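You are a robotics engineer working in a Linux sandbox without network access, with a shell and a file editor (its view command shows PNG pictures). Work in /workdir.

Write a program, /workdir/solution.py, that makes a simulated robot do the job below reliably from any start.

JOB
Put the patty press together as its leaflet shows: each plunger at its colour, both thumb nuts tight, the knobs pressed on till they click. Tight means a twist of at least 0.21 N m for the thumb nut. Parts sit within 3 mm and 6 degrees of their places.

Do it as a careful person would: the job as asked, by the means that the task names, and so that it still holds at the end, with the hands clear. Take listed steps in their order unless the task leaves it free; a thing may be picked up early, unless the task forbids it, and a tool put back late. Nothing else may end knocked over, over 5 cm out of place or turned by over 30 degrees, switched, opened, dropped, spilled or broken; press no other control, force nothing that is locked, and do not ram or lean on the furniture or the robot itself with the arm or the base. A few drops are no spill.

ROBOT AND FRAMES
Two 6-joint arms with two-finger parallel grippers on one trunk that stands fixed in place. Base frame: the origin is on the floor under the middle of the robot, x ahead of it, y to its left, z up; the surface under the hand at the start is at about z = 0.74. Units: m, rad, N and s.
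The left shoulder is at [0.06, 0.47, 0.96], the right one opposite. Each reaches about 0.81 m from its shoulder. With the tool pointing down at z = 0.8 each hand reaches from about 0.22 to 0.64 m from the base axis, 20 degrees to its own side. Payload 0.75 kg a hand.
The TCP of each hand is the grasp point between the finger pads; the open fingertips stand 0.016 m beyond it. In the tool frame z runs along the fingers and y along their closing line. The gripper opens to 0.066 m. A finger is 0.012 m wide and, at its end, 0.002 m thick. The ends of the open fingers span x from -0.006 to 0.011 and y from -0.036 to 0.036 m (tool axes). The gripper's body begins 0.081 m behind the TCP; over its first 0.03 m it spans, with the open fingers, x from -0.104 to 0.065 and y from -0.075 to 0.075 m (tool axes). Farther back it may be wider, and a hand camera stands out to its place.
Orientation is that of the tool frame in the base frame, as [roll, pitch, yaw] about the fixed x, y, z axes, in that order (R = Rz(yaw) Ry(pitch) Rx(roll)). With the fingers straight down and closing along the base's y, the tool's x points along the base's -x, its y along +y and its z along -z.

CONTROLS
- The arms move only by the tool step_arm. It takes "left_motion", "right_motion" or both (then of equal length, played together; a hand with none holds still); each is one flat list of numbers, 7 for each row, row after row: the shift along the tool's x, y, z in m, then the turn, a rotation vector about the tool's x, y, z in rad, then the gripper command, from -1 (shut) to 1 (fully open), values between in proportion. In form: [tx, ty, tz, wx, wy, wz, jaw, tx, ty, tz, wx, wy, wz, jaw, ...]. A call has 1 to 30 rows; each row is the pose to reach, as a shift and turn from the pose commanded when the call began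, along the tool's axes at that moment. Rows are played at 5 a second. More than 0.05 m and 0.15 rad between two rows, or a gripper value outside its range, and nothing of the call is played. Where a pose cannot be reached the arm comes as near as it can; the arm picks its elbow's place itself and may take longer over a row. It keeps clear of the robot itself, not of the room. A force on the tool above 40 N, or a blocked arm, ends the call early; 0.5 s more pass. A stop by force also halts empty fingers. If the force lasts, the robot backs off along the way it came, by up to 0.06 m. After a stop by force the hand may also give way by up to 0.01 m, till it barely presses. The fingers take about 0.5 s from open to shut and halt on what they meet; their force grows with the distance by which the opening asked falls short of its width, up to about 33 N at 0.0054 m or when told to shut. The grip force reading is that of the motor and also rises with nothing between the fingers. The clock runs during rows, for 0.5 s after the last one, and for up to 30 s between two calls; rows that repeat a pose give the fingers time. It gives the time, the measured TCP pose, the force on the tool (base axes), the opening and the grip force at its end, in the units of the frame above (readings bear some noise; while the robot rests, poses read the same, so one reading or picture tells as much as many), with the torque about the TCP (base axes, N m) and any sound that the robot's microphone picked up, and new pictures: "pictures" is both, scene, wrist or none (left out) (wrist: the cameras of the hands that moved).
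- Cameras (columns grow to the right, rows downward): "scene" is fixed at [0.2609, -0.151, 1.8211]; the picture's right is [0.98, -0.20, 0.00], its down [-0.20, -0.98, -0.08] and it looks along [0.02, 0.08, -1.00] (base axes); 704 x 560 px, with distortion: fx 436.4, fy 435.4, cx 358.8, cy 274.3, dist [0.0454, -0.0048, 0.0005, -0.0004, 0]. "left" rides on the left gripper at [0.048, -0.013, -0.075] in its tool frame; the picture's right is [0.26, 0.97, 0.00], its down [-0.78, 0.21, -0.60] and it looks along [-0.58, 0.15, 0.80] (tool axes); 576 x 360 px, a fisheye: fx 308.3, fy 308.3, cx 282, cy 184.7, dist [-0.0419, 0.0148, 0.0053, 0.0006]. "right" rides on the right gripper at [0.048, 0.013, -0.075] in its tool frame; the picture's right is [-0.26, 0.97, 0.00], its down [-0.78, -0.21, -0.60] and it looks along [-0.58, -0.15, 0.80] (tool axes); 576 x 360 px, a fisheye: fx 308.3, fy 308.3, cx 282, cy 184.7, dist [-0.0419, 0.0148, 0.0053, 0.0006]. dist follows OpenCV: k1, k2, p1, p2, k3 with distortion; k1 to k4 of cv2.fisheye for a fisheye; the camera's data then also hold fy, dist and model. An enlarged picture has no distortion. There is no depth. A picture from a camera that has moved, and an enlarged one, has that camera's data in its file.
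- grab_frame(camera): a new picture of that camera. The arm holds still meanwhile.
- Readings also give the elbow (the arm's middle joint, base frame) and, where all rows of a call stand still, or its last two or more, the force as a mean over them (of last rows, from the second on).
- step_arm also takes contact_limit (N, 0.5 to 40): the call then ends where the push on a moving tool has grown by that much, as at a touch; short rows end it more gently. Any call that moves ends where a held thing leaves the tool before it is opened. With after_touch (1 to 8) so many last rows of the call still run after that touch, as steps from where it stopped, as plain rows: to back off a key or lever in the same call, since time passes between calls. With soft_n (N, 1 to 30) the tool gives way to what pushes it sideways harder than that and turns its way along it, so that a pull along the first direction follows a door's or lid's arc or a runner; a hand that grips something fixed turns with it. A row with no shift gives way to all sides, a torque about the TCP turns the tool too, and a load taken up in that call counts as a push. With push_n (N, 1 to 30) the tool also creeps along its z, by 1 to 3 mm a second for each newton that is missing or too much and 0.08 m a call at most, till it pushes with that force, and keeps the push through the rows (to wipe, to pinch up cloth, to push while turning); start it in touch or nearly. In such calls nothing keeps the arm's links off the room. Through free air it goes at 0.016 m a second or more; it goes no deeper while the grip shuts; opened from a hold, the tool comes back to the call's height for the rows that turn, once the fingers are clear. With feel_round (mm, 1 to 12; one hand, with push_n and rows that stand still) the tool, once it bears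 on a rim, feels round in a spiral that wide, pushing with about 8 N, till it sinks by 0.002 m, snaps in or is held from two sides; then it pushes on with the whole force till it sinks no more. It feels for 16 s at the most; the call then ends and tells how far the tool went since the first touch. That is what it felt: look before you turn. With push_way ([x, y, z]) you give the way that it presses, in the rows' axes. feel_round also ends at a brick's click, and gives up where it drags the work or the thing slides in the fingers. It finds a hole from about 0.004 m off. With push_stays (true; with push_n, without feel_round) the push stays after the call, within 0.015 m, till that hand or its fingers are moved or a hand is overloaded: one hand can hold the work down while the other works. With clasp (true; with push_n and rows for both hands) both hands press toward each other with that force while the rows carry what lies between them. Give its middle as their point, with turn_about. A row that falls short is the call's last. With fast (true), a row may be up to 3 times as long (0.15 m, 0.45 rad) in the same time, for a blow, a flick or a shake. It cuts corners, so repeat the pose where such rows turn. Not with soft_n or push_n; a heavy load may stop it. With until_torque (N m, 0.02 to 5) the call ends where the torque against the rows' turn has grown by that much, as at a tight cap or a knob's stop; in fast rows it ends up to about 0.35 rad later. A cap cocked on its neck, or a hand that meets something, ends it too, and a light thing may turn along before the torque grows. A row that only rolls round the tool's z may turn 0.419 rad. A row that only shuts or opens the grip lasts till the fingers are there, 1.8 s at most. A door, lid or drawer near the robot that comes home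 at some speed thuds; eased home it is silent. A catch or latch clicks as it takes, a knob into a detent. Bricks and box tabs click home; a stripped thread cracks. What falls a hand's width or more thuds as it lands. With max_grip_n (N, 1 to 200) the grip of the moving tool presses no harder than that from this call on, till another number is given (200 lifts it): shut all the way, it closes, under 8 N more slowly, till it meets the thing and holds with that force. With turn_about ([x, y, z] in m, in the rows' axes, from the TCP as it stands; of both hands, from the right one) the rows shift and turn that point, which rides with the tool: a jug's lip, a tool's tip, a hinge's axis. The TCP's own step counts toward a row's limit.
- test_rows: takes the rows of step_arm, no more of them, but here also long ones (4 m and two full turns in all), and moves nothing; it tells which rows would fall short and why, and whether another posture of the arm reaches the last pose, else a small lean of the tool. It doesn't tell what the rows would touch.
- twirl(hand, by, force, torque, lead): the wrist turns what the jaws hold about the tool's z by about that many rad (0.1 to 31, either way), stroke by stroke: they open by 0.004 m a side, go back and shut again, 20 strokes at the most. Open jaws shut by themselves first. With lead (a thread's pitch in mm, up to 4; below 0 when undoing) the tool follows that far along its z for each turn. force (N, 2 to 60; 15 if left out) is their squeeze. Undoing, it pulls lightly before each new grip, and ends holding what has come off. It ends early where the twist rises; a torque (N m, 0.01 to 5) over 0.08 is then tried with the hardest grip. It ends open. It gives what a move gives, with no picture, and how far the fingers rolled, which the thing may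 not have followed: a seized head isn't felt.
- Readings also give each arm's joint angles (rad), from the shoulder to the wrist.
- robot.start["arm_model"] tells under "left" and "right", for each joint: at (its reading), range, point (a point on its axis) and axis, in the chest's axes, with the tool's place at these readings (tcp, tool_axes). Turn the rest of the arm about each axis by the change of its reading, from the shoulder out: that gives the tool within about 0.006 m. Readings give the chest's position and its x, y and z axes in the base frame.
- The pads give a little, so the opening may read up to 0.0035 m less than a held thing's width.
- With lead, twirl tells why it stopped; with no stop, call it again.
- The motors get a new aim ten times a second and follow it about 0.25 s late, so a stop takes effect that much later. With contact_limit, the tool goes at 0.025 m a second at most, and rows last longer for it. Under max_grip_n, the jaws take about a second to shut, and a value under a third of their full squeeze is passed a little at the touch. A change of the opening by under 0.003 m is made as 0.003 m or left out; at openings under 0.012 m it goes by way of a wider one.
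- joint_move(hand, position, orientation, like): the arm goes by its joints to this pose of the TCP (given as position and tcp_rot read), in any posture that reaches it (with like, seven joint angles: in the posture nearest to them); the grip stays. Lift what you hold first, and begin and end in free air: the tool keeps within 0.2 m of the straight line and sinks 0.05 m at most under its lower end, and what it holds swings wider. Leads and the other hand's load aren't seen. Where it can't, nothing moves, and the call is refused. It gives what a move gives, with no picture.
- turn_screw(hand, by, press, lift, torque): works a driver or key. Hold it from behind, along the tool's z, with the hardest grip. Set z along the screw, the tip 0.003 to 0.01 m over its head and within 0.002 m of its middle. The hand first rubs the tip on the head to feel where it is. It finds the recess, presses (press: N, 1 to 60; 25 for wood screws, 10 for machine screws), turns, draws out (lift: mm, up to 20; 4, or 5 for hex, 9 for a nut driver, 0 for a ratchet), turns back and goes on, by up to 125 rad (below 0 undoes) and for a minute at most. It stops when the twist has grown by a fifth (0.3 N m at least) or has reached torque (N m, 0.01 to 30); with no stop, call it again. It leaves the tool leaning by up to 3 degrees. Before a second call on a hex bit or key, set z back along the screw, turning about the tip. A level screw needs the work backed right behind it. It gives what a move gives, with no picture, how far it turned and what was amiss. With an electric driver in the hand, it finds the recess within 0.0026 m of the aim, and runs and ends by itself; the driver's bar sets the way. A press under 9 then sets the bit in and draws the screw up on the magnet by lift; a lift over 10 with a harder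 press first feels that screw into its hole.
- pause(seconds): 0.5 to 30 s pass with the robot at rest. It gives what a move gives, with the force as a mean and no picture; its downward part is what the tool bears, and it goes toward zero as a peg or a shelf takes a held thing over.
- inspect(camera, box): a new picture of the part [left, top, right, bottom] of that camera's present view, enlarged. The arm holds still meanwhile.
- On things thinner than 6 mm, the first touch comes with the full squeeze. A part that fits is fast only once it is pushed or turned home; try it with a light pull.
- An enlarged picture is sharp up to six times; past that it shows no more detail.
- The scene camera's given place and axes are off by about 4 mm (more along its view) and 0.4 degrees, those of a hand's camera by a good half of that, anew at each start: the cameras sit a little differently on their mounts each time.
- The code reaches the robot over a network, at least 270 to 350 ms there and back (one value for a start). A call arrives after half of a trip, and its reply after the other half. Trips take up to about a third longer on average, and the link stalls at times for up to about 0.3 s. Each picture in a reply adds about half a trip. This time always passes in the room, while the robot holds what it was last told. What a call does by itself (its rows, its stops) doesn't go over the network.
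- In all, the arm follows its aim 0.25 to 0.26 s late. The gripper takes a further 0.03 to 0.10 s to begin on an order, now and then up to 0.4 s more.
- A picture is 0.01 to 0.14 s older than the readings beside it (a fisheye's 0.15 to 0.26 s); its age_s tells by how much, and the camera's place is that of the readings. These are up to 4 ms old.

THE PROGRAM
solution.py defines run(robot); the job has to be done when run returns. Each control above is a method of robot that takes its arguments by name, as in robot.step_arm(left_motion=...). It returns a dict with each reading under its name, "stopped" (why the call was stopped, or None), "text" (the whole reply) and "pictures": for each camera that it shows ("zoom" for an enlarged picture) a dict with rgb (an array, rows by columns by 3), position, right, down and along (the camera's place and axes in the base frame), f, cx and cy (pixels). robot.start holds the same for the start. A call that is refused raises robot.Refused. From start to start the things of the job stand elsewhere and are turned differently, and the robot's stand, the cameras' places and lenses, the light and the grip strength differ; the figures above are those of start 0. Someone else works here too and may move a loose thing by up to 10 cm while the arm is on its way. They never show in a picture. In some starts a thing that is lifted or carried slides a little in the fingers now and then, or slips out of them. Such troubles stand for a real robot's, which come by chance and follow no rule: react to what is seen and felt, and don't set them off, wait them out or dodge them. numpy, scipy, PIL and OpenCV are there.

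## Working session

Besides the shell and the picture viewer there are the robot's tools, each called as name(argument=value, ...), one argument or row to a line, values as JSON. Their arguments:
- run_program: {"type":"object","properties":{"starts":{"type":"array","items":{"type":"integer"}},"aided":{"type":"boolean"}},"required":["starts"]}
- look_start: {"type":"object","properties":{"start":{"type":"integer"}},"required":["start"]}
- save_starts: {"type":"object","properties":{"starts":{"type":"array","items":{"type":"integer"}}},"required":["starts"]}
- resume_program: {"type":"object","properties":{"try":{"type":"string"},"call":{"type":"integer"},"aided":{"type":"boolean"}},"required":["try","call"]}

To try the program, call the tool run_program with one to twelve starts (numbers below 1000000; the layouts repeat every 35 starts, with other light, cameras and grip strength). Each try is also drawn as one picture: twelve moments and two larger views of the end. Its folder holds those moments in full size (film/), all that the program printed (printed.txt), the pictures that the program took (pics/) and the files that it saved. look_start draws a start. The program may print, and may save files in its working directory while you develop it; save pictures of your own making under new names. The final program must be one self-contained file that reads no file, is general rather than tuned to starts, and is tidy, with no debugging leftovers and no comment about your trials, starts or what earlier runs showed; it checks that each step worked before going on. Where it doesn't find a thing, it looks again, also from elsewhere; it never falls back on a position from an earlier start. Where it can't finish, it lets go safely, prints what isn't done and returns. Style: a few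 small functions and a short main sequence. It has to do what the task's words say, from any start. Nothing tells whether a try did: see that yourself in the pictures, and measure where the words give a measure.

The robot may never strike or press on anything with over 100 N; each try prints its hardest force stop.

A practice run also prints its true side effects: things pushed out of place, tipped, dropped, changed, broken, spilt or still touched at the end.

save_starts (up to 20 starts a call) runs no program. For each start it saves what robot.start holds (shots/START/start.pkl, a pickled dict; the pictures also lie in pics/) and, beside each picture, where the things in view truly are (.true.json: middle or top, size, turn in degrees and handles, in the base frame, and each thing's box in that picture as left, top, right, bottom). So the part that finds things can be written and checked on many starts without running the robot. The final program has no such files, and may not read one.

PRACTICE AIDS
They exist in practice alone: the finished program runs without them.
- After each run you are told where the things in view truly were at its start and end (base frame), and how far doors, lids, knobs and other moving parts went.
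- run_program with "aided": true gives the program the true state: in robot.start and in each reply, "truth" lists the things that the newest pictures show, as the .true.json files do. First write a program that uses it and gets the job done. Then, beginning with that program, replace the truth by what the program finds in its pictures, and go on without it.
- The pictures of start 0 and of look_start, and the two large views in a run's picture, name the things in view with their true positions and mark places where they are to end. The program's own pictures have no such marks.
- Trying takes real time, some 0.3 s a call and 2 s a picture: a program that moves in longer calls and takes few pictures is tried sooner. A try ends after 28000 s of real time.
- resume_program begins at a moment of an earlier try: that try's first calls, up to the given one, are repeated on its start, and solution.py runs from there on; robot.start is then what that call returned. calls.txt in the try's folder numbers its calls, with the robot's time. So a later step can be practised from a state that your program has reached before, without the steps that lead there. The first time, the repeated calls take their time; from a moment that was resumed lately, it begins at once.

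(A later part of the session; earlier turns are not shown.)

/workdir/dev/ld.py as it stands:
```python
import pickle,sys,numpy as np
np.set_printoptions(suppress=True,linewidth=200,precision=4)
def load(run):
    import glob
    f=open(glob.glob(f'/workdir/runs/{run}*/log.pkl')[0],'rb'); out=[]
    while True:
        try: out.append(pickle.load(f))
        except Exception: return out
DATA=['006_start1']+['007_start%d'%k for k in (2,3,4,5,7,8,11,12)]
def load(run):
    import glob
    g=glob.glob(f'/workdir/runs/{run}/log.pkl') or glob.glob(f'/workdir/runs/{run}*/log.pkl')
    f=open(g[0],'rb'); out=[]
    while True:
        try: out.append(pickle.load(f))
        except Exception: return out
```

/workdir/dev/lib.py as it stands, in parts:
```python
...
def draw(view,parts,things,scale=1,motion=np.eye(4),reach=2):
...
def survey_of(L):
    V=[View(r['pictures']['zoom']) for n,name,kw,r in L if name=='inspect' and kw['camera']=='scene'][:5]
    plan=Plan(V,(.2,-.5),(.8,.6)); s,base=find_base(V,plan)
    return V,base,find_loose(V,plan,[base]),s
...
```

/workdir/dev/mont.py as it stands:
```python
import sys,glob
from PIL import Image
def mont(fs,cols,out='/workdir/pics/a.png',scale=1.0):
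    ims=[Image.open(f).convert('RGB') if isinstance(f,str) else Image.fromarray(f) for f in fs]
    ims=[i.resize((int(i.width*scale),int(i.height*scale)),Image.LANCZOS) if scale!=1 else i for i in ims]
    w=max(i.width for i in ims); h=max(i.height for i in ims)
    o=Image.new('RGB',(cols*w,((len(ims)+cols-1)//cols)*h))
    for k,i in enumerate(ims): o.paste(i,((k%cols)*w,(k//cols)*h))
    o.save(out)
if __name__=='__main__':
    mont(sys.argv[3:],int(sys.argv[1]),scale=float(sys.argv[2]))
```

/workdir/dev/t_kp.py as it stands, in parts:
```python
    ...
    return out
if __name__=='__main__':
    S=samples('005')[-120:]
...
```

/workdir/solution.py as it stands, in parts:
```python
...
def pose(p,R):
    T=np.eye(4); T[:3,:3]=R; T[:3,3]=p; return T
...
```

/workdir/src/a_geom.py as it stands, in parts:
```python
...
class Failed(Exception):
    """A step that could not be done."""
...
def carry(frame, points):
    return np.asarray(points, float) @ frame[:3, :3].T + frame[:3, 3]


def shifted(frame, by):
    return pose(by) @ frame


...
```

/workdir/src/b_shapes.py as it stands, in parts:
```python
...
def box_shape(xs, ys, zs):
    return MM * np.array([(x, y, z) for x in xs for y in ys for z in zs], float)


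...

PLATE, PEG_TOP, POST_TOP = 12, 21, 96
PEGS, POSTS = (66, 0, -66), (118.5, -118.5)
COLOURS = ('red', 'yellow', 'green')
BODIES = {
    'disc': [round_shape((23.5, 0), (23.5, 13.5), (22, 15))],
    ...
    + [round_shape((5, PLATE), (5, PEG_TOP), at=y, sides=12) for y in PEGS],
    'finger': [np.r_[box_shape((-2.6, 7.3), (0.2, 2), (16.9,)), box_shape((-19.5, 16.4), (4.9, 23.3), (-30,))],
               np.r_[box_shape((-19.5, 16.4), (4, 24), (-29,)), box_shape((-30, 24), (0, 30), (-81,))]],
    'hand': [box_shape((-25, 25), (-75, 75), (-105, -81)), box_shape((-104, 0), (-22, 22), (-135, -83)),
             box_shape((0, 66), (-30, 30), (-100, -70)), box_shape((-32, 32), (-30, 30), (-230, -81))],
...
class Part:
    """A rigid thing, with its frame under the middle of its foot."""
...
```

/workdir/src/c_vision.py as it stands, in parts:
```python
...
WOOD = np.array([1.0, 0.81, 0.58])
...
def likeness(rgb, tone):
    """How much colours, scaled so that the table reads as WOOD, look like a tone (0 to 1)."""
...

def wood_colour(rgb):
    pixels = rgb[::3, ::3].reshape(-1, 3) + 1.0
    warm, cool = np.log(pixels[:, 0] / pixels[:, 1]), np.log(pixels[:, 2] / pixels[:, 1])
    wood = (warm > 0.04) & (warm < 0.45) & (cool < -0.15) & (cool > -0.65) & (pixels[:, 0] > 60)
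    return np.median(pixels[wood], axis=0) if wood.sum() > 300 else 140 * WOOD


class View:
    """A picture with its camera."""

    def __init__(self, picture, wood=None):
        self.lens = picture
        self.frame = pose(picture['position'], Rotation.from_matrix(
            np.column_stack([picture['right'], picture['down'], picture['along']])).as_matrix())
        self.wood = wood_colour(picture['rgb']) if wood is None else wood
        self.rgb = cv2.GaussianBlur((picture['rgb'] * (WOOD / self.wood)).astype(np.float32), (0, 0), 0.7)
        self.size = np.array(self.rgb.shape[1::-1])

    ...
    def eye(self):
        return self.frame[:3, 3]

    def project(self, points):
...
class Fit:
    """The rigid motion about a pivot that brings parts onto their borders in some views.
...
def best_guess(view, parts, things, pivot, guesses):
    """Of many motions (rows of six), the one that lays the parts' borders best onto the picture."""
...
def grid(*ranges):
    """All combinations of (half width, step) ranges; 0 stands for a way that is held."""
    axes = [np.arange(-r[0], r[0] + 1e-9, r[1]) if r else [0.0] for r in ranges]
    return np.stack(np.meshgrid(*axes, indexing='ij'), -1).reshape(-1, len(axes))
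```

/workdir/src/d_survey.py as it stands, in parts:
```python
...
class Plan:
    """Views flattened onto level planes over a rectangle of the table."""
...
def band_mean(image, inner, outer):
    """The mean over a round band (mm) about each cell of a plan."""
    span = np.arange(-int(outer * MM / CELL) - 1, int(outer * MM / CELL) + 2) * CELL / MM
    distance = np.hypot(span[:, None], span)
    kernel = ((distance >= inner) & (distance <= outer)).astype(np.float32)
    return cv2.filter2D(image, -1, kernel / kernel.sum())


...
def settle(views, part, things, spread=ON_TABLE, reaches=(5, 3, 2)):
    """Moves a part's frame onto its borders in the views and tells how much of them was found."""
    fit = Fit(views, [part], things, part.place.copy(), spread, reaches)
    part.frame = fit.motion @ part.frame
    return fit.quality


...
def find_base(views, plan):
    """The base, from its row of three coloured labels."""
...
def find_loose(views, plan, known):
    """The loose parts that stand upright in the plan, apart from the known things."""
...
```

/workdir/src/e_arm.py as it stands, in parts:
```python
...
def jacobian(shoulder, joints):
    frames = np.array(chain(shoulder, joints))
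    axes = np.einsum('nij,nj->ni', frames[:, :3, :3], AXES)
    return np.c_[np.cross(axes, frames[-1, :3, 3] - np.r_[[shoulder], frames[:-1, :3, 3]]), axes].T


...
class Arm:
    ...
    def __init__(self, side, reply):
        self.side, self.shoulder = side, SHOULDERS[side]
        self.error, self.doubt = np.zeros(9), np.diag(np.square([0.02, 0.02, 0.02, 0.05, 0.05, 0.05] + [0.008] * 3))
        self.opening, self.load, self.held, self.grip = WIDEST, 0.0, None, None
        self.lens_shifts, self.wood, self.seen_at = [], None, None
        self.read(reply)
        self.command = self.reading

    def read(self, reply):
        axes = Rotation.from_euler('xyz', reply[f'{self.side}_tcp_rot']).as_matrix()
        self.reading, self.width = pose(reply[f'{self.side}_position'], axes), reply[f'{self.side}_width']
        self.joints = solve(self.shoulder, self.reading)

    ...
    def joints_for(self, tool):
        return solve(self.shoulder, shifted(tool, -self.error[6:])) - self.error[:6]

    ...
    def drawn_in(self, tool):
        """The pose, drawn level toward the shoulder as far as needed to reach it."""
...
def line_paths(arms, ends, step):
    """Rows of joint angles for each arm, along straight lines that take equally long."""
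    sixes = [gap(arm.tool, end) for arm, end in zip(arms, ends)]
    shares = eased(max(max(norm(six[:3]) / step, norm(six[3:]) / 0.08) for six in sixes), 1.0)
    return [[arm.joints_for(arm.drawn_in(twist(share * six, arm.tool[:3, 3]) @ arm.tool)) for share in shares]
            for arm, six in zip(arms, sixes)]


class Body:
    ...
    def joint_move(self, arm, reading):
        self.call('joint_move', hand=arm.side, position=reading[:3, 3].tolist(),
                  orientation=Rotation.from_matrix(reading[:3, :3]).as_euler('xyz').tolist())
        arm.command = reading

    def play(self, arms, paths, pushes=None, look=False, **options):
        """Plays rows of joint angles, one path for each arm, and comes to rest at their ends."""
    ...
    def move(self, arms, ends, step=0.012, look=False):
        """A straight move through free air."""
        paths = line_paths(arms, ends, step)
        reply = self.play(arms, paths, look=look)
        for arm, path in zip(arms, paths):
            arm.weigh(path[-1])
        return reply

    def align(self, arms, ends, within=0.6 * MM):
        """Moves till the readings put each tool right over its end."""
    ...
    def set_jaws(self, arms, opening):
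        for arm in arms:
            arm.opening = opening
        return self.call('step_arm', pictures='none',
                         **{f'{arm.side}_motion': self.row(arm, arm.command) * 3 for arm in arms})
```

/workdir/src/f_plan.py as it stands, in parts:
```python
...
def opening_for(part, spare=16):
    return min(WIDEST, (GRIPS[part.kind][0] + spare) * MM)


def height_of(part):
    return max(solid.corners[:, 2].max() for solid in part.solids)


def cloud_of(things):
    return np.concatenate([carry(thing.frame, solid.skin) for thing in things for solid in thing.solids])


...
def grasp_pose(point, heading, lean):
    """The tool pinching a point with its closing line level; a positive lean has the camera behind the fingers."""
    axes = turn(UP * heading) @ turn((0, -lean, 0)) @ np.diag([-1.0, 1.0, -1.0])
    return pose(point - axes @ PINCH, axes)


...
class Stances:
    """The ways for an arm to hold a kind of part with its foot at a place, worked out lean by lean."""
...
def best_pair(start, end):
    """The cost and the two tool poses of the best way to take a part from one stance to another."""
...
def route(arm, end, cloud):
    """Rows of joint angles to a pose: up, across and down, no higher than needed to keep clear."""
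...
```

```bash
cd /workdir && cat > src/g_sight.py <<'EOF'
# ---------------------------------------------------------------- what a hand's camera tells

DRIFT = np.diag(np.square([0.002, 0.002, 0.002, 0.005, 0.005, 0.005] + [0.002] * 3))
TURNED = grid(0, 0, 0, *[(8 * DEG, 1.33 * DEG)] * 3)


class Sight:
    """A hand camera's picture, tied to the arm's belief of where its tool is."""

    def __init__(self, arm, picture):
        self.arm, self.picture = arm, View(picture, arm.wood)
        self.mount, arm.wood = inv(arm.reading) @ self.picture.frame, self.picture.wood

    @property
    def view(self):
        shift = np.median([np.zeros(3), *self.arm.lens_shifts, *self.arm.lens_shifts], axis=0)
        self.picture.frame = self.arm.tool @ shifted(self.mount, shift)
        return self.picture

    def hiders(self):
        arm = self.arm
        if arm.held:
            arm.held.frame = arm.tool @ arm.grip
        return arm.fingers(arm.tool, arm.width)

    def find_mount(self):
        """Learns from the fingertips how far the camera sits off its nominal place."""
        tool, fingers = self.arm.tool, self.hiders()
        tips = [Part('tip', 'black', finger.frame) for finger in fingers]
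        fit = Fit([self.view], tips, [], tool[:3, 3], [2 * MM] * 3 + [0] * 3, (12, 8, 5, 3, 2))
        if fit.support.min() > 0.5:
            self.arm.lens_shifts.append((inv(fit.motion @ tool) @ self.view.frame - self.mount)[:3, 3])
        log('mount', fit.support, (inv(fit.motion @ tool) @ self.view.frame - self.mount)[:3, 3] * 1e3)  # dev

    def find_grip(self):
        """Measures how the held part sits in the fingers and tells how well it was seen."""
        arm, part = self.arm, self.arm.held
        spread = [3 * MM] * 3 + [3 * DEG, 3 * DEG, 3 * DEG * (part.kind == 'bar')]
        before = arm.grip  # dev
        for reaches in ((12, 8, 5), (4, 2, 2)):
            fit = Fit([self.view], [part], self.hiders() + [part], carry(arm.tool, PINCH), spread, reaches)
            arm.grip = inv(arm.tool) @ fit.motion @ part.frame
        log('grip', str(part), fit.quality, fit.seen, gap(arm.tool @ before, arm.tool @ arm.grip) * ([1e3] * 3 + [1 / DEG] * 3))  # dev
        return fit.quality

    def correct(self, motion):
        """Shares a motion of the map in the picture out among the arm's errors; gives their gain."""
        arm, seen = self.arm, inv(motion) @ self.arm.tool
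        for _ in range(2):
            slopes = self.slopes()
            gain = arm.doubt @ slopes.T @ inv(slopes @ arm.doubt @ slopes.T)
            arm.error = arm.error + gain @ gap(arm.tool, seen)
        return gain

    def slopes(self):
        return np.c_[jacobian(self.arm.shoulder, self.arm.joints + self.arm.error[:6]), np.eye(6)[:, :3]]

    def locate(self, things, wide=False):
        """Corrects the arm's error so that the map lies on the picture; gives how well each thing was seen."""
        arm, marks = self.arm, [thing for thing in things if thing is not self.arm.held]
        before, tool = arm.error, arm.tool
        moved = 1.0 if arm.seen_at is None else min(1.0, 0.05 + norm(arm.joints - arm.seen_at))
        arm.doubt = arm.doubt + moved * DRIFT
        if wide:
            self.correct(best_guess(self.view, marks, self.hiders() + things, self.view.eye, TURNED))
        for reaches in ((14, 8, 5), (4, 2, 2)):
            prior = self.slopes() @ arm.doubt @ self.slopes().T
            fit = Fit([self.view], marks, self.hiders() + things, arm.tool[:3, 3], np.linalg.cholesky(prior), reaches)
            gain = self.correct(fit.motion)
        log('locate', arm.side, fit.quality, fit.seen.sum(), gap(tool, arm.tool) * ([1e3] * 3 + [1 / DEG] * 3), np.sqrt(np.diag(fit.doubt)) * ([1e3] * 3 + [1 / DEG] * 3))  # dev
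        if fit.quality < 0.35:
            arm.error = before
            return None
        arm.doubt, arm.seen_at = arm.doubt - gain @ (prior - fit.doubt) @ gain.T, arm.joints
        return {mark: support for mark, support, seen in zip(marks, fit.support, fit.seen) if seen > 25}

    def refit(self, part, things, spread, reaches=(10, 6, 3, 2)):
        """Moves a part's place on the map to where the picture shows it; tells how well it was seen."""
        before = part.frame
        quality = settle([self.view], part, self.hiders() + things, spread, reaches)
        log('refit', str(part), quality, gap(before, part.frame) * ([1e3] * 3 + [1 / DEG] * 3))  # dev
        if quality < 0.4:
            part.frame = before
        return quality
EOF
cat > src/h_bench.py <<'EOF'
# ---------------------------------------------------------------- the bench: the map and both arms

AREA = (0.22, -0.52), (0.8, 0.58)
HOVER = 20 * MM


class Missed(Exception):
    """A thing was not where the map or the hand should have it."""


class Bench(Body):
    def __init__(self, robot):
        super().__init__(robot)
        self.base, self.parts, self.plan = None, [], None

    @property
    def things(self):
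        return [self.base] + self.parts

    def cloud(self, without=None):
        return cloud_of([thing for thing in self.things if thing is not without])

    def rest_pose(self, arm):
        place = np.array([0.28, np.sign(arm.shoulder[1]) * 0.6, 1.04])
        return grasp_pose(place, np.arctan2(*(place - arm.shoulder)[1::-1]), 0)

    def travel(self, arm, end, look=False):
        """Takes a hand over everything to a pose, with the other one out of its way."""
        for other in self.arms:
            if other is not arm:
                self.park(other)
        return self.play([arm], [route(arm, end, self.cloud(arm.held))], look=look)

    def park(self, arm):
        if norm(gap(arm.tool, self.rest_pose(arm))[:3]) > 0.05:
            self.play([arm], [route(arm, self.rest_pose(arm), self.cloud(arm.held))])

    def overview(self):
        """Enlarged pictures of the whole working area from above."""
        whole = View(self.robot.grab_frame(camera='scene')['pictures']['scene'])
        xs, ys = (np.linspace(low, high, count) for low, high, count in zip(*AREA, (3, 4)))
        views = []
        for x, y in product(zip(xs - 0.02, xs[1:] + 0.02), zip(ys - 0.02, ys[1:] + 0.02)):
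            pixels = np.clip(whole.project(np.array(list(product(x, y, (TABLE, TABLE + 0.05))))), 0, whole.size)
            box = np.r_[pixels.min(0), pixels.max(0)].astype(int)
            if (box[2:] - box[:2]).min() > 30:
                views.append(View(self.robot.inspect(camera='scene', box=box.tolist())['pictures']['zoom']))
        return views

    def survey(self):
        """Maps the base and every part that is still loose."""
        for arm in self.arms:
            self.park(arm) if self.base else self.joint_move(arm, self.rest_pose(arm))
        views = self.overview()
        self.plan = Plan(views, *AREA)
        self.base = self.base or find_base(views, self.plan)[1]
        if self.base is None:
            raise Failed('the base was not found')
        self.parts = [part for part in self.parts if part.fitted]
        self.parts += find_loose(views, self.plan, self.things)
        log('survey', len(self.parts), self.base.place)  # dev
        note('map', self.things)  # dev

    def look(self, arm, reply):
        """Takes in a hand's picture: how it holds its part, and where it truly is."""
        sight = Sight(arm, reply['pictures'][arm.side])
        if arm.held is None:
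            sight.find_mount()
        elif sight.find_grip() < 0.25:
            note('sight', sight, self.things)  # dev
            raise Missed(f'the {arm.held} is not in the hand')
        sight.found = sight.locate(self.things, arm.seen_at is None) or sight.locate(self.things, True)
        note('sight', sight, self.things)  # dev
        return sight

    def find_feet(self, arm):
        """Lets an arm learn its errors from a few looks at the base."""
        toward = (self.base.place - arm.shoulder) * (1, 1, 0)
        heading = np.arctan2(toward[1], toward[0])
        for reach, lean, spin in ((0.4, 10, 0), (0.5, 20, 0.6), (0.52, 5, -0.6)):
            place = arm.shoulder * (1, 1, 0) + toward * reach / norm(toward) + (TABLE + 0.19) * UP
            self.look(arm, self.travel(arm, grasp_pose(place, heading + spin, lean * DEG), look=True))

    def lower(self, arms, ends, careful):
        """Comes down to the ends in short steps; gives the height that is left where it can go no farther."""
        start = np.mean([arm.tool[2, 3] - end[2, 3] for arm, end in zip(arms, ends)])
        left = start
        while left > 1.5 * MM:
            step = min(left + 0.5 * MM, 5 * MM if start - left < careful else 13 * MM)
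            paths = line_paths(arms, [shifted(end, (left - step) * UP) for end in ends], 3 * MM)
            stopped = self.play(arms, paths)['stopped']
            before, left = left, np.mean([arm.tool[2, 3] - end[2, 3] for arm, end in zip(arms, ends)])
            log('lower', left * 1e3, [gap(end, arm.tool)[:2] * 1e3 for arm, end in zip(arms, ends)])  # dev
            if stopped or before - left < min(0.4 * step, step - 2 * MM):
                break
        return left

    def grasp(self, arm, part, tool):
        """Finds a part again with the hand's camera and takes hold of it."""
        grip, arm.opening = inv(tool) @ part.frame, opening_for(part)
        over = height_of(part) - GRIPS[part.kind][1] * MM + 9 * MM
        reply = self.travel(arm, arm.drawn_in(shifted(tool, (over + 30 * MM) * UP)), look=True)
        for last in (False, True):
            if self.look(arm, reply).refit(part, self.things, ON_TABLE) < 0.4:
                raise Missed(f'the {part} is not where it was')
            tool = part.frame @ inv(grip)
            if not last:
                reply = self.move([arm], [arm.drawn_in(shifted(tool, (over + 6 * MM) * UP))], look=True)
        self.align([arm], [arm.drawn_in(shifted(tool, (over + 4 * MM) * UP))], 1.2 * MM)
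        if self.lower([arm], [tool], 0) > 4 * MM:
            raise Missed(f'the fingers met something beside the {part}')
        self.set_jaws([arm], 0.0)
        log('closed', arm.width * 1e3, gap(tool, arm.tool)[:3] * 1e3)  # dev
        if abs(arm.width / MM - GRIPS[part.kind][0] + 1.5) > 4:
            raise Missed(f'the fingers missed the {part}')
        arm.held, arm.grip = part, inv(arm.tool) @ part.frame

    def insert(self, arms, goal, entry, reply):
        """Brings the held part from over its goal down onto it; entry is how high its foot meets the first guide."""
        def ends(height):
            return [shifted(goal @ inv(arm.grip), height * UP) for arm in arms]
        for last in (False, True):
            for arm in arms:
                self.look(arm, reply)
            if not last:
                reply = self.move(arms, ends(entry + 8 * MM), look=True)
        self.align(arms, ends(entry + 4 * MM))
        note('aligned')  # dev
        return self.lower(arms, ends(0), 12 * MM)

    def let_go(self, arms):
        """Opens the fingers and lifts them clear of the part; gives the last reply."""
        part = arms[0].held
        self.set_jaws(arms, opening_for(part, 8))
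        rise = height_of(part) - GRIPS[part.kind][1] * MM + 25 * MM
        for arm in arms:
            arm.held, arm.load = None, 0.0
        return self.move(arms, [shifted(arm.tool, rise * UP) for arm in arms], look=True)

    def carry_over(self, arm, part, tool, end_tool, place, entry):
        """Takes a part from where it stands to a place; tells whether it sits there."""
        goal = end_tool @ inv(tool) @ part.frame
        goal[:3, 3] = place
        self.grasp(arm, part, tool)
        self.move([arm], [shifted(arm.tool, 20 * MM * UP)])
        reply = self.travel(arm, arm.drawn_in(shifted(goal @ inv(arm.grip), (entry + HOVER) * UP)), look=True)
        left = self.insert([arm], goal, entry, reply)
        reply = self.let_go([arm])
        part.frame = goal
        quality = self.look(arm, reply).refit(part, self.things, [1.5 * MM] * 2 + [0.5 * MM] + [0.5 * DEG] * 2 + [0])
        log('placed', str(part), left * 1e3, quality)  # dev
        return quality
EOF
cat > src/i_job.py <<'EOF'
# ---------------------------------------------------------------- the job

# kind: the heights (mm over the table) of its foot when it is home and when it first meets its guide
SEATS = {'disc': (PLATE, PEG_TOP), 'ring': (PLATE, PLATE + 15), 'plunger': (PLATE + 15, PLATE + 42),
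         'spacer': (PLATE, POST_TOP)}
GUIDES = {'ring': 'disc', 'plunger': 'ring', 'knob': 'plunger'}


def seat_of(bench, kind, y):
    """Where a part's foot belongs, and how far over that it meets its guide."""
    home, entry = SEATS[kind]
    place = carry(bench.base.frame, (0, y * MM, home * MM))
    for guide in bench.parts:
        if guide.fitted and guide.kind == GUIDES.get(kind) and norm((guide.place - place)[:2]) < 0.01:
            place[:2] = carry(guide.frame, (0, 0, height_of(guide)))[:2]
    return place, (entry - home) * MM


def free_spots(bench, part, arms):
    """Places on bare table to set a part down at, the handiest for these arms first."""
    bare = band_mean(bench.plan.likeness('wood', 0), 0, 45)[::12, ::12] > 0.85
    cloud, spots = bench.cloud(part)[:, :2], []
    for spot in sorted(bench.plan.xy[::12, ::12][bare], key=lambda xy: max(norm(xy - arm.shoulder[:2]) for arm in arms)):
        if norm(cloud - spot, axis=1).min() > 0.05 and all(norm(spot - other) > 0.05 for other in spots):
            spots.append(spot)
    return [np.r_[spot, TABLE] for spot in spots[:5]]


def plan_leg(bench, part, place, entry):
    """The next leg of a part's way: straight to its place, or else to a spot from where that is easier."""
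    cloud = bench.cloud(part)
    starts = {arm: Stances(arm, part, part.place, 15 * MM, 16, cloud) for arm in bench.arms}
    ends = {arm: Stances(arm, part, place, entry + 8 * MM, 8, cloud) for arm in bench.arms}
    legs = [(*best_pair(starts[arm], ends[arm]), arm, place, entry) for arm in bench.arms]
    if min(leg[0] for leg in legs) > 4:
        first, second = (min(bench.arms, key=lambda arm: norm(spot - arm.shoulder)) for spot in (part.place, place))
        for spot in free_spots(bench, part, (first, second)):
            cost, *tools = best_pair(starts[first], Stances(first, part, spot, 15 * MM, 8, cloud))
            cost += best_pair(Stances(second, part, spot, 15 * MM, 16, cloud), ends[second])[0]
            legs.append((cost + 2, *tools, first, spot, 0.0))
    cost, tool, end_tool, arm, place, entry = min(legs, key=lambda leg: leg[0])
    if cost == np.inf:
        raise Failed(f'no way was found to bring the {part} to its place')
    log('plan', str(part), arm.side, np.array([leg[0] for leg in legs]), 'lean', np.arcsin(tool[2, 0]) / DEG, 'rolls', arm.joints_for(tool)[5], arm.joints_for(end_tool)[5], 'relay' * (entry == 0))  # dev
    return arm, tool, end_tool, place, entry


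def next_task(bench, kind):
    """The seat to fill next, the hardest first, with the loose part that suits it; None once all are filled."""
    seats = {y: seat_of(bench, kind, y)[0] for y in (POSTS if kind in ('spacer', 'nut') else PEGS)}
    seats = {y: place for y, place in seats.items()
             if not any(part.fitted and part.kind == kind and norm((part.place - place)[:2]) < 0.02 for part in bench.parts)}
    if not seats:
        return None

    def strain(part, y):
        if part.tone in COLOURS and part.tone != bench.base.labels[PEGS.index(y)]:
            return np.inf
        return min(max(norm(spot - arm.shoulder) for spot in (part.place, seats[y])) for arm in bench.arms) ** 6
    loose = [part for part in bench.parts if part.kind == kind and not part.fitted]
    pairings = [list(zip(parts, seats)) for parts in permutations(loose, len(seats))]
    pairs = min(pairings, key=lambda pairs: sum(strain(*pair) for pair in pairs), default=[])
    if not pairs or max(strain(*pair) for pair in pairs) == np.inf:
        raise Missed(f'a {kind} is missing')
    return max(pairs, key=lambda pair: strain(*pair))


def fit_all(bench, kind):
    while task := next_task(bench, kind):
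        part, y = task
        arm, tool, end_tool, place, entry = plan_leg(bench, part, *seat_of(bench, kind, y))
        bench.carry_over(arm, part, tool, end_tool, place, entry)
        part.fitted = entry > 0


def run(robot):
    robot = Rec(robot)  # dev
    bench = Bench(robot)
    bench.survey()
    for arm in bench.arms:
        bench.find_feet(arm)
    for kind in ('disc', 'ring', 'plunger', 'spacer'):
        fit_all(bench, kind)
    for arm in bench.arms:
        bench.park(arm)
EOF
python - <<'EOF'
p='/workdir/src/b_shapes.py'; s=open(p).read()
s=s.replace("""    'finger': [np.r_[box_shape((-2.6, 7.3), (0.2, 2), (16.9,)), box_shape((-19.5, 16.4), (4.9, 23.3), (-30,))],
               np.r_[box_shape((-19.5, 16.4), (4, 24), (-29,)), box_shape((-30, 24), (0, 30), (-81,))]],
""","""    'tip': [FINGERTIP],
    'finger': [FINGERTIP, np.r_[box_shape((-19.5, 16.4), (4, 24), (-29,)), box_shape((-30, 24), (0, 30), (-81,))]],
""")
s=s.replace("BODIES = {","FINGERTIP = np.r_[box_shape((-2.6, 7.3), (0.2, 2), (16.9,)), box_shape((-19.5, 16.4), (4.9, 23.3), (-30,))]\nBODIES = {",1)
open(p,'w').write(s)
p='/workdir/src/c_vision.py'; s=open(p).read()
s=s.replace("def wood_colour(rgb):","def wood_colour(rgb, otherwise):")
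s=s.replace("return np.median(pixels[wood], axis=0) if wood.sum() > 300 else 140 * WOOD","return np.median(pixels[wood], axis=0) if wood.mean() > 0.08 else otherwise")
s=s.replace("def __init__(self, picture, wood=None):","def __init__(self, picture, wood=140 * WOOD):")
s=s.replace("self.wood = wood_colour(picture['rgb']) if wood is None else wood","self.wood = wood_colour(picture['rgb'], wood)")
open(p,'w').write(s)
p='/workdir/src/e_arm.py'; s=open(p).read()
s=s.replace("self.lens_shifts, self.wood, self.seen_at = [], None, None","self.lens_shifts, self.wood, self.seen_at = [], 140 * WOOD, None")
open(p,'w').write(s)
EOF
cat > dev/rec.py <<'EOF'
# ---- dev recorder ----
import pickle as _pk
import numpy as np
DEBUG = False
_REC = []
class Rec:
    def __init__(s, robot):
        s._r=robot; s.Refused=robot.Refused; s.start=robot.start; s._f=open('log.pkl','wb'); s.n=0; _REC[:]=[s]; s.last=robot.start
        s._dump('start',{},robot.start)
    def _dump(s,name,kw,r):
        _pk.dump((s.n,name,kw,r),s._f); s._f.flush(); s.n+=1
    def note(s,name,**kw):
        _pk.dump((s.n-1,'note:'+name,kw,None),s._f); s._f.flush()
    def __getattr__(s,name):
        def call(**kw):
            try: r=getattr(s._r,name)(**kw)
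            except s.Refused as e:
                print('REFUSED',name,e); raise
            s._dump(name,kw,r); s.last=r; return r
        return call
def _fmt(x):
    if isinstance(x,str): return x
    if isinstance(x,(int,np.integer)): return str(x)
    if isinstance(x,(float,np.floating)): return f'{x:.2f}'
    if isinstance(x,(list,tuple,np.ndarray)): return '['+' '.join(_fmt(y) for y in x)+']'
    return str(x)
def log(*a): print(_REC[0].n-1 if _REC else '',*[_fmt(x) for x in a],flush=True)
def _things(ts): return [(t.kind,t.tone,t.frame.copy(),t.labels,t.fitted) for t in ts]
def note(name,*a):
    if not _REC: return
    if name=='map': _REC[0].note(name,things=_things(a[0]))
    elif name=='sight':
        s,ts=a; arm=s.arm; f=s.hiders()
        _REC[0].note(name,side=arm.side,cam=s.view.frame.copy(),tool=arm.tool,things=_things(ts),fingers=_things(f),held=ts.index(arm.held) if arm.held else None,wood=s.picture.wood,error=arm.error.copy(),doubt=arm.doubt.copy(),grip=arm.grip,lens=list(arm.lens_shifts))
    else: _REC[0].note(name,args=a)
EOF
cat > dev/build.sh <<'EOF'
#!/bin/bash
# build.sh dev|final [extra file]
cd /workdir
if [ "$1" = final ]; then
python - <<'PY'
import glob,re
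s='\n\n'.join(open(f).read().strip('\n')+'\n' for f in sorted(glob.glob('/workdir/src/[a-y]_*.py')))
s=''.join(l for l in s.splitlines(True) if not l.rstrip().endswith('# dev'))
open('/workdir/solution.py','w').write(s)
PY
else cat src/[a-y]_*.py dev/rec.py $2 > solution.py; fi
python -c "exec(open('/workdir/solution.py').read())"
EOF
chmod +x dev/build.sh; time dev/build.sh dev
cat >> dev/lib.py <<'EOF'
def note(*a): pass
EOF
cat > dev/t_plan.py <<'EOF'
exec(open('lib.py').read())
import pickle,time,sys
from rec import _fmt
def log(*a): print(*[_fmt(x) for x in a])
for run in DATA:
    L=load(run); V,base,parts,s=survey_of(L)
    class R: start=L[0][3]
    b=Bench(R); b.base=base; b.parts=parts; b.plan=Plan(V,*AREA); print(run); t=time.time()
    for kind in SEATS:
        try:
            while task:=next_task(b,kind):
                part,y=task; arm,tool,end,place,entry=plan_leg(b,part,*seat_of(b,kind,y)); part.frame=pose(place); part.fitted=entry>0
        except Failed as e: print('FAILED',e)
    print(time.time()-t)
EOF
cd dev; python t_plan.py 2>&1 | cut -c1-150 | grep -E "relay|FAIL|start|^[0-9]|lean -?[3-5][0-9]|Err|File"
```

```text
006_start1
plan disc left [1.97 inf] lean -35.00 rolls 0.67 0.65 
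plan spacer left [3.35 inf] lean -35.00 rolls 0.22 0.99 
2.6007511615753174
007_start2
plan disc left [inf inf 2.09 2.01 2.63 inf inf] lean 0.00 rolls -1.37 -1.29 relay
plan disc left [3.13 inf] lean -35.00 rolls 1.94 0.33 
plan disc left [6.13 inf 3.45 inf inf inf inf] lean -14.00 rolls -0.31 -0.45 relay
plan ring left [7.91 inf 10.34 11.11 8.65 inf inf] lean -49.00 rolls 1.07 -1.12 
plan ring left [inf 4.87 2.02 2.01 2.33 2.58 3.37] lean 0.00 rolls -1.31 -1.29 relay
8.471996784210205
007_start3
plan yellow plunger left [2.09 4.88] lean -35.00 rolls 0.32 0.32 
plan spacer right [inf 2.92] lean -35.00 rolls 0.04 -0.46 
2.0364060401916504
007_start4
plan disc left [4.51 inf inf inf inf inf inf] lean -35.00 rolls 0.96 0.04 
plan disc right [inf 4.96 5.31 inf inf inf inf] lean -35.00 rolls 0.11 1.39 
plan disc left [4.67 inf 6.88 6.86 6.87 6.84 6.80] lean 35.00 rolls 0.89 1.99 
FAILED no way was found to bring the ring to its place
plan red plunger right [inf 4.79 4.08 9.28 10.95 inf inf] lean -21.00 rolls 0.06 0.00 relay
8.635437488555908
007_start5
plan disc left [inf inf 2.01 inf inf inf inf] lean 0.00 rolls 1.35 1.27 relay
plan disc left [2.81 inf] lean -35.00 rolls -1.86 -0.70 
plan ring right [inf 2.66] lean -35.00 rolls 0.23 0.84 
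plan spacer left [inf 4.68 2.33 2.57 4.02 4.76 10.81] lean 0.00 rolls 1.57 1.54 relay
plan spacer left [2.75 inf] lean -35.00 rolls 0.39 0.65 
6.430697441101074
007_start7
plan ring left [5.79 inf 10.44 10.25 10.80 10.84 10.04] lean -49.00 rolls 0.43 1.64 
plan green plunger right [inf 4.37 8.61 inf inf inf inf] lean -49.00 rolls -0.52 -0.95 
plan red plunger left [3.80 inf] lean -42.00 rolls -0.41 -1.29 
5.578124523162842
007_start8
plan disc left [5.18 inf 2.11 9.69 inf inf inf] lean 0.00 rolls 0.94 1.06 relay
plan disc right [inf 2.48] lean -35.00 rolls -0.34 -0.96 
plan disc left [4.72 inf 10.88 inf inf inf inf] lean -42.00 rolls -1.45 -1.38 
plan ring left [4.42 inf 7.60 12.42 inf inf inf] lean -42.00 rolls -0.29 -0.72 
plan spacer right [inf 6.15 3.19 6.00 7.48 7.62 8.02] lean -7.00 rolls -0.35 -0.27 relay
7.617006301879883
007_start11
plan disc left [2.07 inf] lean -35.00 rolls 0.24 0.40 
FAILED no way was found to bring the ring to its place
plan red plunger right [inf 4.42 2.64 3.79 4.30 7.94 8.41] lean -14.00 rolls 0.07 0.09 relay
plan spacer right [inf 2.35] lean -35.00 rolls -0.33 -0.35 
5.005155086517334
007_start12
plan green plunger left [2.04 3.03] lean -35.00 rolls 0.57 0.64 
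2.018389940261841
real	0m0.894s
user	0m0.761s
sys	0m0.149s
```

run_program(
  starts=[1],
  aided=true,
)

```text
start 1: the program crashed; ended at 165 s after 57 calls; force stops 0; side effects: none; picture: runs/010_start1/film.png
truly, at the start (base frame, m): ejector disc middle [0.51, 0.19, 0.747], turned 45.0 degrees; mould ring middle [0.293, -0.1, 0.761], turned -3.0 degrees; red plunger middle [0.471, -0.226, 0.792], turned 58.0 degrees; ejector disc middle [0.698, 0.318, 0.747], turned -28.0 degrees; mould ring middle [0.406, 0.196, 0.761], turned -97.0 degrees; yellow plunger middle [0.38, -0.197, 0.792], turned -93.0 degrees; ejector disc middle [0.51, 0.311, 0.747], turned 173.0 degrees; mould ring middle [0.605, 0.171, 0.761], turned 163.0 degrees; green plunger middle [0.609, -0.202, 0.792], turned 98.0 degrees; bridge bar middle [0.378, 0.006, 0.746], turned -92.0 degrees; spacer tube middle [0.574, -0.086, 0.767], turned 65.0 degrees; spacer tube middle [0.623, 0.036, 0.767], turned -101.0 degrees; red plunger knob middle [0.375, -0.301, 0.753], turned 5.0 degrees; yellow plunger knob middle [0.486, -0.32, 0.753], turned -101.0 degrees; green plunger knob middle [0.663, -0.338, 0.753], turned 175.0 degrees; thumb nut middle [0.308, 0.122, 0.747], turned -72.0 degrees
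truly, at the end (base frame, m): ejector disc middle [0.57, 0.25, 0.747], turned 43.0 degrees; mould ring middle [0.293, -0.1, 0.761], turned -3.0 degrees; red plunger middle [0.471, -0.226, 0.792], turned 58.0 degrees; ejector disc middle [0.47, -0.091, 0.761], turned -74.0 degrees; mould ring middle [0.406, 0.196, 0.761], turned -97.0 degrees; yellow plunger middle [0.38, -0.197, 0.792], turned -93.0 degrees; ejector disc middle [0.47, -0.024, 0.761], turned 143.0 degrees; mould ring middle [0.605, 0.171, 0.761], turned 163.0 degrees; green plunger middle [0.609, -0.202, 0.792], turned 98.0 degrees; bridge bar middle [0.378, 0.006, 0.746], turned -92.0 degrees; spacer tube middle [0.574, -0.086, 0.767], turned 65.0 degrees; spacer tube middle [0.623, 0.036, 0.767], turned -101.0 degrees; red plunger knob middle [0.375, -0.301, 0.753], turned 5.0 degrees; yellow plunger knob middle [0.486, -0.32, 0.753], turned -101.0 degrees; green plunger knob middle [0.663, -0.338, 0.753], turned 175.0 degrees; thumb nut middle [0.308, 0.122, 0.747], turned -72.0 degrees
[[-0.15 -0.18]]
36 lower 1.56 [[0.18 -0.74]]
38 mount [0.59 0.64] [0.28 -0.96 -0.12]
38 locate left 0.87 439 [-0.33 1.89 -1.82 0.17 0.21 -0.11] [0.13 0.18 0.16 0.08 0.08 0.07]
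38 refit disc 0.93 [-0.09 0.08 0.20 -0.06 0.02 -0.00]
38 placed disc 1.56 0.93
38 plan disc left [0.78 inf] lean -21.00 rolls -0.21 -0.15 
38 route 22.54 4
39 mount [0.68 0.66] [0.26 1.04 1.09]
39 locate left 0.94 143 [0.28 -1.73 2.21 0.23 -0.16 -0.30] [0.34 0.22 0.37 0.14 0.27 0.14]
39 refit disc 0.91 [0.03 0.10 0.00 0.00 0.00 0.00]
40 mount [0.67 0.66] [0.53 0.25 1.23]
40 locate left 0.96 143 [-0.52 -0.22 0.03 0.14 0.01 -0.02] [0.23 0.15 0.25 0.12 0.27 0.12]
40 refit disc 0.94 [0.01 0.03 0.00 0.00 0.00 0.00]
43 align 2 [[-0.85 0.35 0.11 -0.36 -1.93 2.68]] [-0.06]
44 lower 4.88 [[0.08 0.13]]
45 lower -0.54 [[-0.45 -0.24]]
46 closed 45.50 [1.40 -0.80 0.44]
47 route 22.05 5
48 grip disc 0.82 [111] [1.83 -1.36 0.60 -0.41 -0.45 -0.00]
48 locate left 0.83 391 [-0.46 0.99 -0.96 -0.27 0.22 0.32] [0.20 0.27 0.25 0.10 0.13 0.08]
49 grip disc 0.84 [112] [-0.55 -0.02 0.16 -0.05 0.55 -0.00]
49 locate left 0.83 392 [0.73 0.34 -0.13 0.15 -0.25 0.01] [0.13 0.25 0.22 0.08 0.11 0.07]
51 align 1 [[0.05 -0.43 0.86 -1.12 -0.78 3.40]] [0.05]
52 lower 6.66 [[0.39 -0.01]]
53 lower 5.79 [[0.86 -0.33]]
55 mount [0.61 0.67] [0.91 -0.17 0.40]
55 locate left 0.87 546 [-0.42 -0.45 -0.02 -0.02 0.18 0.01] [0.15 0.16 0.20 0.07 0.09 0.06]
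55 refit disc 1.00 [-0.24 0.18 -0.01 -0.02 0.05 -0.00]
55 placed disc 5.79 1.00
55 plan disc left [0.57 inf] lean 7.00 rolls -2.31 -2.33 
55 route 40.00 5
57 mount [0.63 0.61] [-1.40 -0.22 0.99]
57 locate left 0.41 335 [0.50 0.51 1.14 0.38 0.45 -0.13] [0.34 0.28 0.37 0.22 0.17 0.10]
57 refit disc 0.00 [0.00 0.00 0.00 0.00 0.00 0.00]
Traceback (most recent call last):
  File "solution.py", line 1097, in run
    fit_all(bench, kind)
    ~~~~~~~^^^^^^^^^^^^^
  File "solution.py", line 1086, in fit_all
    bench.carry_over(arm, part, tool, end_tool, place, entry)
    ~~~~~~~~~~~~~~~~^^^^^^^^^^^^^^^^^^^^^^^^^^^^^^^^^^^^^^^^^
  File "solution.py", line 1006, in carry_over
    self.grasp(arm, part, tool)
    ~~~~~~~~~~^^^^^^^^^^^^^^^^^
  File "solution.py", line 967, in grasp
    raise Missed(f'the {part} is not where it was')
<run_path>.Missed: the disc is not where it was
```

```bash
cd /workdir && wc -l solution.py src/*; head -48 runs/010_start1/printed.txt | cut -c1-170; cat > dev/ov.py <<'EOF'
# ov.py run cols scale n1 n2 ... : overlays of the sights at these calls
import sys,os; os.chdir('/workdir/dev')
exec(open('lib.py').read())
def mk(ts):
    out=[]
    for k,t,f,l,fit in ts: p=Part(k,t,f,l); p.fitted=fit; out.append(p)
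    return out
def sights(run):
    out=[];rep={}
    for n,name,kw,r in load(run):
        if r is not None: rep[n]=r
        if name=='note:sight':
            m=max(k for k in rep if k<=n and kw['side'] in rep[k].get('pictures',{}))
            v=View(rep[m]['pictures'][kw['side']],kw['wood']); v.frame=kw['cam']; out.append((n,v,mk(kw['things']),mk(kw['fingers']),kw,rep[m]))
    return out
if __name__=='__main__':
    run,cols,scale=sys.argv[1],int(sys.argv[2]),float(sys.argv[3]); want=[int(x) for x in sys.argv[4:]]
    ims=[]
    for n,v,ts,fs,kw,r in sights(run):
        if n in want:
            im=draw(v,ts,ts+fs,scale); cv2.putText(im,str(n),(5,20),0,.7,(255,255,255),2); ims.append(im)
    mont(ims,cols)
EOF
python dev/ov.py 010 3 1.15 23 24 33 38 49 57
```

```text
  1134 solution.py
    61 src/a_geom.py
    93 src/b_shapes.py
   211 src/c_vision.py
   113 src/d_survey.py
   204 src/e_arm.py
    96 src/f_plan.py
    84 src/g_sight.py
   152 src/h_bench.py
    85 src/i_job.py
  2233 total
9 survey 17 [0.47 -0.02 0.74]
9 route 40.00 1
10 mount [0.70 0.66] [1.61 -0.93 1.92]
10 locate left 0.81 679 [-0.38 -5.84 0.52 -0.34 -2.61 -2.91] [0.52 0.51 0.88 0.10 0.18 0.06]
10 route 40.00 1
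11 mount [0.62 0.66] [0.69 0.87 0.43]
11 locate left 0.86 540 [-1.23 1.22 -0.50 0.09 -0.03 -0.09] [0.52 0.60 0.53 0.11 0.17 0.07]
11 route 40.00 1
12 mount [0.58 0.62] [0.94 -1.25 0.79]
12 locate left 0.86 663 [0.37 -0.69 0.21 0.15 0.00 0.14] [0.61 0.58 0.62 0.13 0.17 0.07]
12 route 40.00 1
14 route 40.00 1
15 mount [0.67 0.68] [5.08 2.01 1.18]
15 locate right 0.83 642 [5.09 -3.53 -3.57 -4.53 -1.67 4.61] [0.55 0.43 0.62 0.11 0.17 0.07]
15 route 40.00 1
16 mount [0.62 0.63] [2.82 1.38 -0.60]
16 locate right 0.86 511 [-2.40 0.22 -0.77 -0.02 -0.11 0.00] [0.62 0.64 0.65 0.12 0.17 0.09]
16 route 40.00 1
17 mount [0.65 0.68] [2.51 0.72 0.51]
17 locate right 0.86 620 [0.66 0.45 1.17 0.23 -0.16 -0.08] [0.53 0.56 0.39 0.11 0.16 0.06]
17 plan disc left [2.06 inf] lean -35.00 rolls 0.05 0.20 
17 route 40.00 1
19 route 40.00 1
20 mount [0.64 0.66] [-0.08 0.89 1.00]
20 locate left 0.97 67 [-2.09 1.62 0.72 0.10 -0.06 0.07] [0.63 0.35 0.45 0.32 0.32 0.30]
20 refit disc 0.97 [-0.02 0.01 0.00 0.00 0.00 0.00]
21 mount [0.67 0.63] [0.03 0.93 0.48]
21 locate left 0.99 101 [-0.07 -0.65 0.61 -0.00 -0.21 -0.02] [0.29 0.22 0.26 0.31 0.31 0.31]
21 refit disc 0.98 [-0.00 -0.00 0.00 0.00 0.00 0.00]
22 align 0 [[0.54 -0.25 0.96 -3.92 -3.28 1.86]] [0.09]
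23 lower 5.15 [[0.00 -0.70]]
24 lower 0.34 [[0.01 -0.72]]
25 closed 45.20 [2.07 -0.02 1.52]
26 route 22.78 4
27 grip disc 0.81 [106] [2.43 -1.09 1.44 0.14 -0.38 -0.00]
27 locate left 0.83 305 [-0.44 1.02 -0.91 -0.43 -0.01 -0.14] [0.24 0.31 0.20 0.12 0.13 0.10]
28 grip disc 0.87 [104] [-0.05 0.08 -0.33 -0.22 0.07 0.00]
28 locate left 0.78 314 [0.55 -0.56 -0.13 -0.06 -0.13 0.07] [0.15 0.31 0.17 0.09 0.09 0.08]
32 align 3 [[0.16 0.55 0.58 5.54 2.78 -1.97]] [0.31]
33 lower 9.29 [[0.37 0.01]]
34 lower 4.42 [[0.23 -0.16]]
35 lower 2.38 [[-0.15 -0.18]]
36 lower 1.56 [[0.18 -0.74]]
38 mount [0.59 0.64] [0.28 -0.96 -0.12]
38 locate left 0.87 439 [-0.33 1.89 -1.82 0.17 0.21 -0.11] [0.13 0.18 0.16 0.08 0.08 0.07]
38 refit disc 0.93 [-0.09 0.08 0.20 -0.06 0.02 -0.00]
38 placed disc 1.56 0.93
38 plan disc left [0.78 inf] lean -21.00 rolls -0.21 -0.15 
```

View /workdir/pics/a.png

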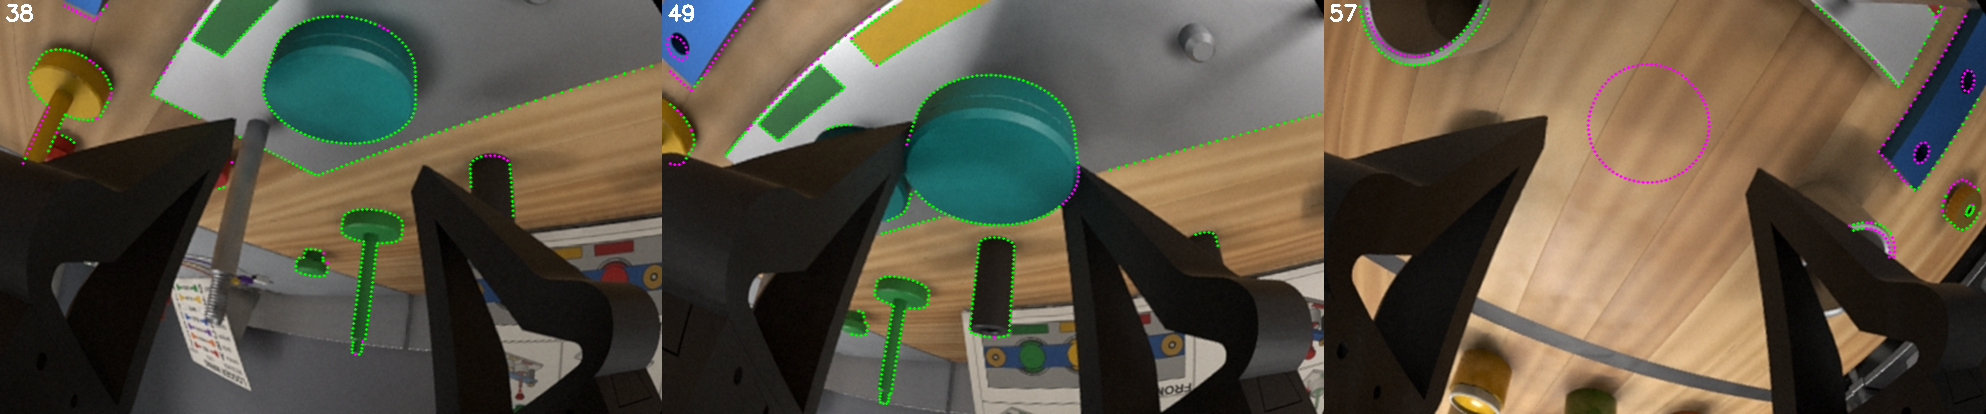

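```bash
cd /workdir && python - <<'EOF'
p='/workdir/src/b_shapes.py'; s=open(p).read()
s=s.replace("PLATE, PEG_TOP, POST_TOP = 12, 21, 96","PLATE, PEG_TOP, POST_TOP = 14, 23, 98")
open(p,'w').write(s)
p='/workdir/src/i_job.py'; s=open(p).read()
s=s.replace("""    while task := next_task(bench, kind):
        part, y = task
        arm, tool, end_tool, place, entry = plan_leg(bench, part, *seat_of(bench, kind, y))
        bench.carry_over(arm, part, tool, end_tool, place, entry)
        part.fitted = entry > 0
""","""    for _ in range(9):
        try:
            task = next_task(bench, kind)
            if task is None:
                return
            part, y = task
            arm, tool, end_tool, place, entry = plan_leg(bench, part, *seat_of(bench, kind, y))
            bench.carry_over(arm, part, tool, end_tool, place, entry)
            part.fitted = entry > 0
        except Missed as trouble:
            print(f'Looking again: {trouble}.')
            bench.back_off()
            bench.survey()
    raise Failed(f'not every {kind} could be fitted')
""")
open(p,'w').write(s)
p='/workdir/src/h_bench.py'; s=open(p).read()
s=s.replace("""    def carry_over(""","""    def back_off(self):
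        \"\"\"Opens and lifts the hands that are at work.\"\"\"
        for arm in self.arms:
            if arm.opening < WIDEST or arm.tool[2, 3] < TABLE + 0.12:
                self.set_jaws([arm], min(WIDEST, max(arm.width + 8 * MM, arm.opening)))
                arm.held, arm.load = None, 0.0
                self.move([arm], [shifted(arm.tool, 40 * MM * UP)])

    def carry_over(""")
open(p,'w').write(s)
EOF
dev/build.sh dev
```

```text
(no output)
```

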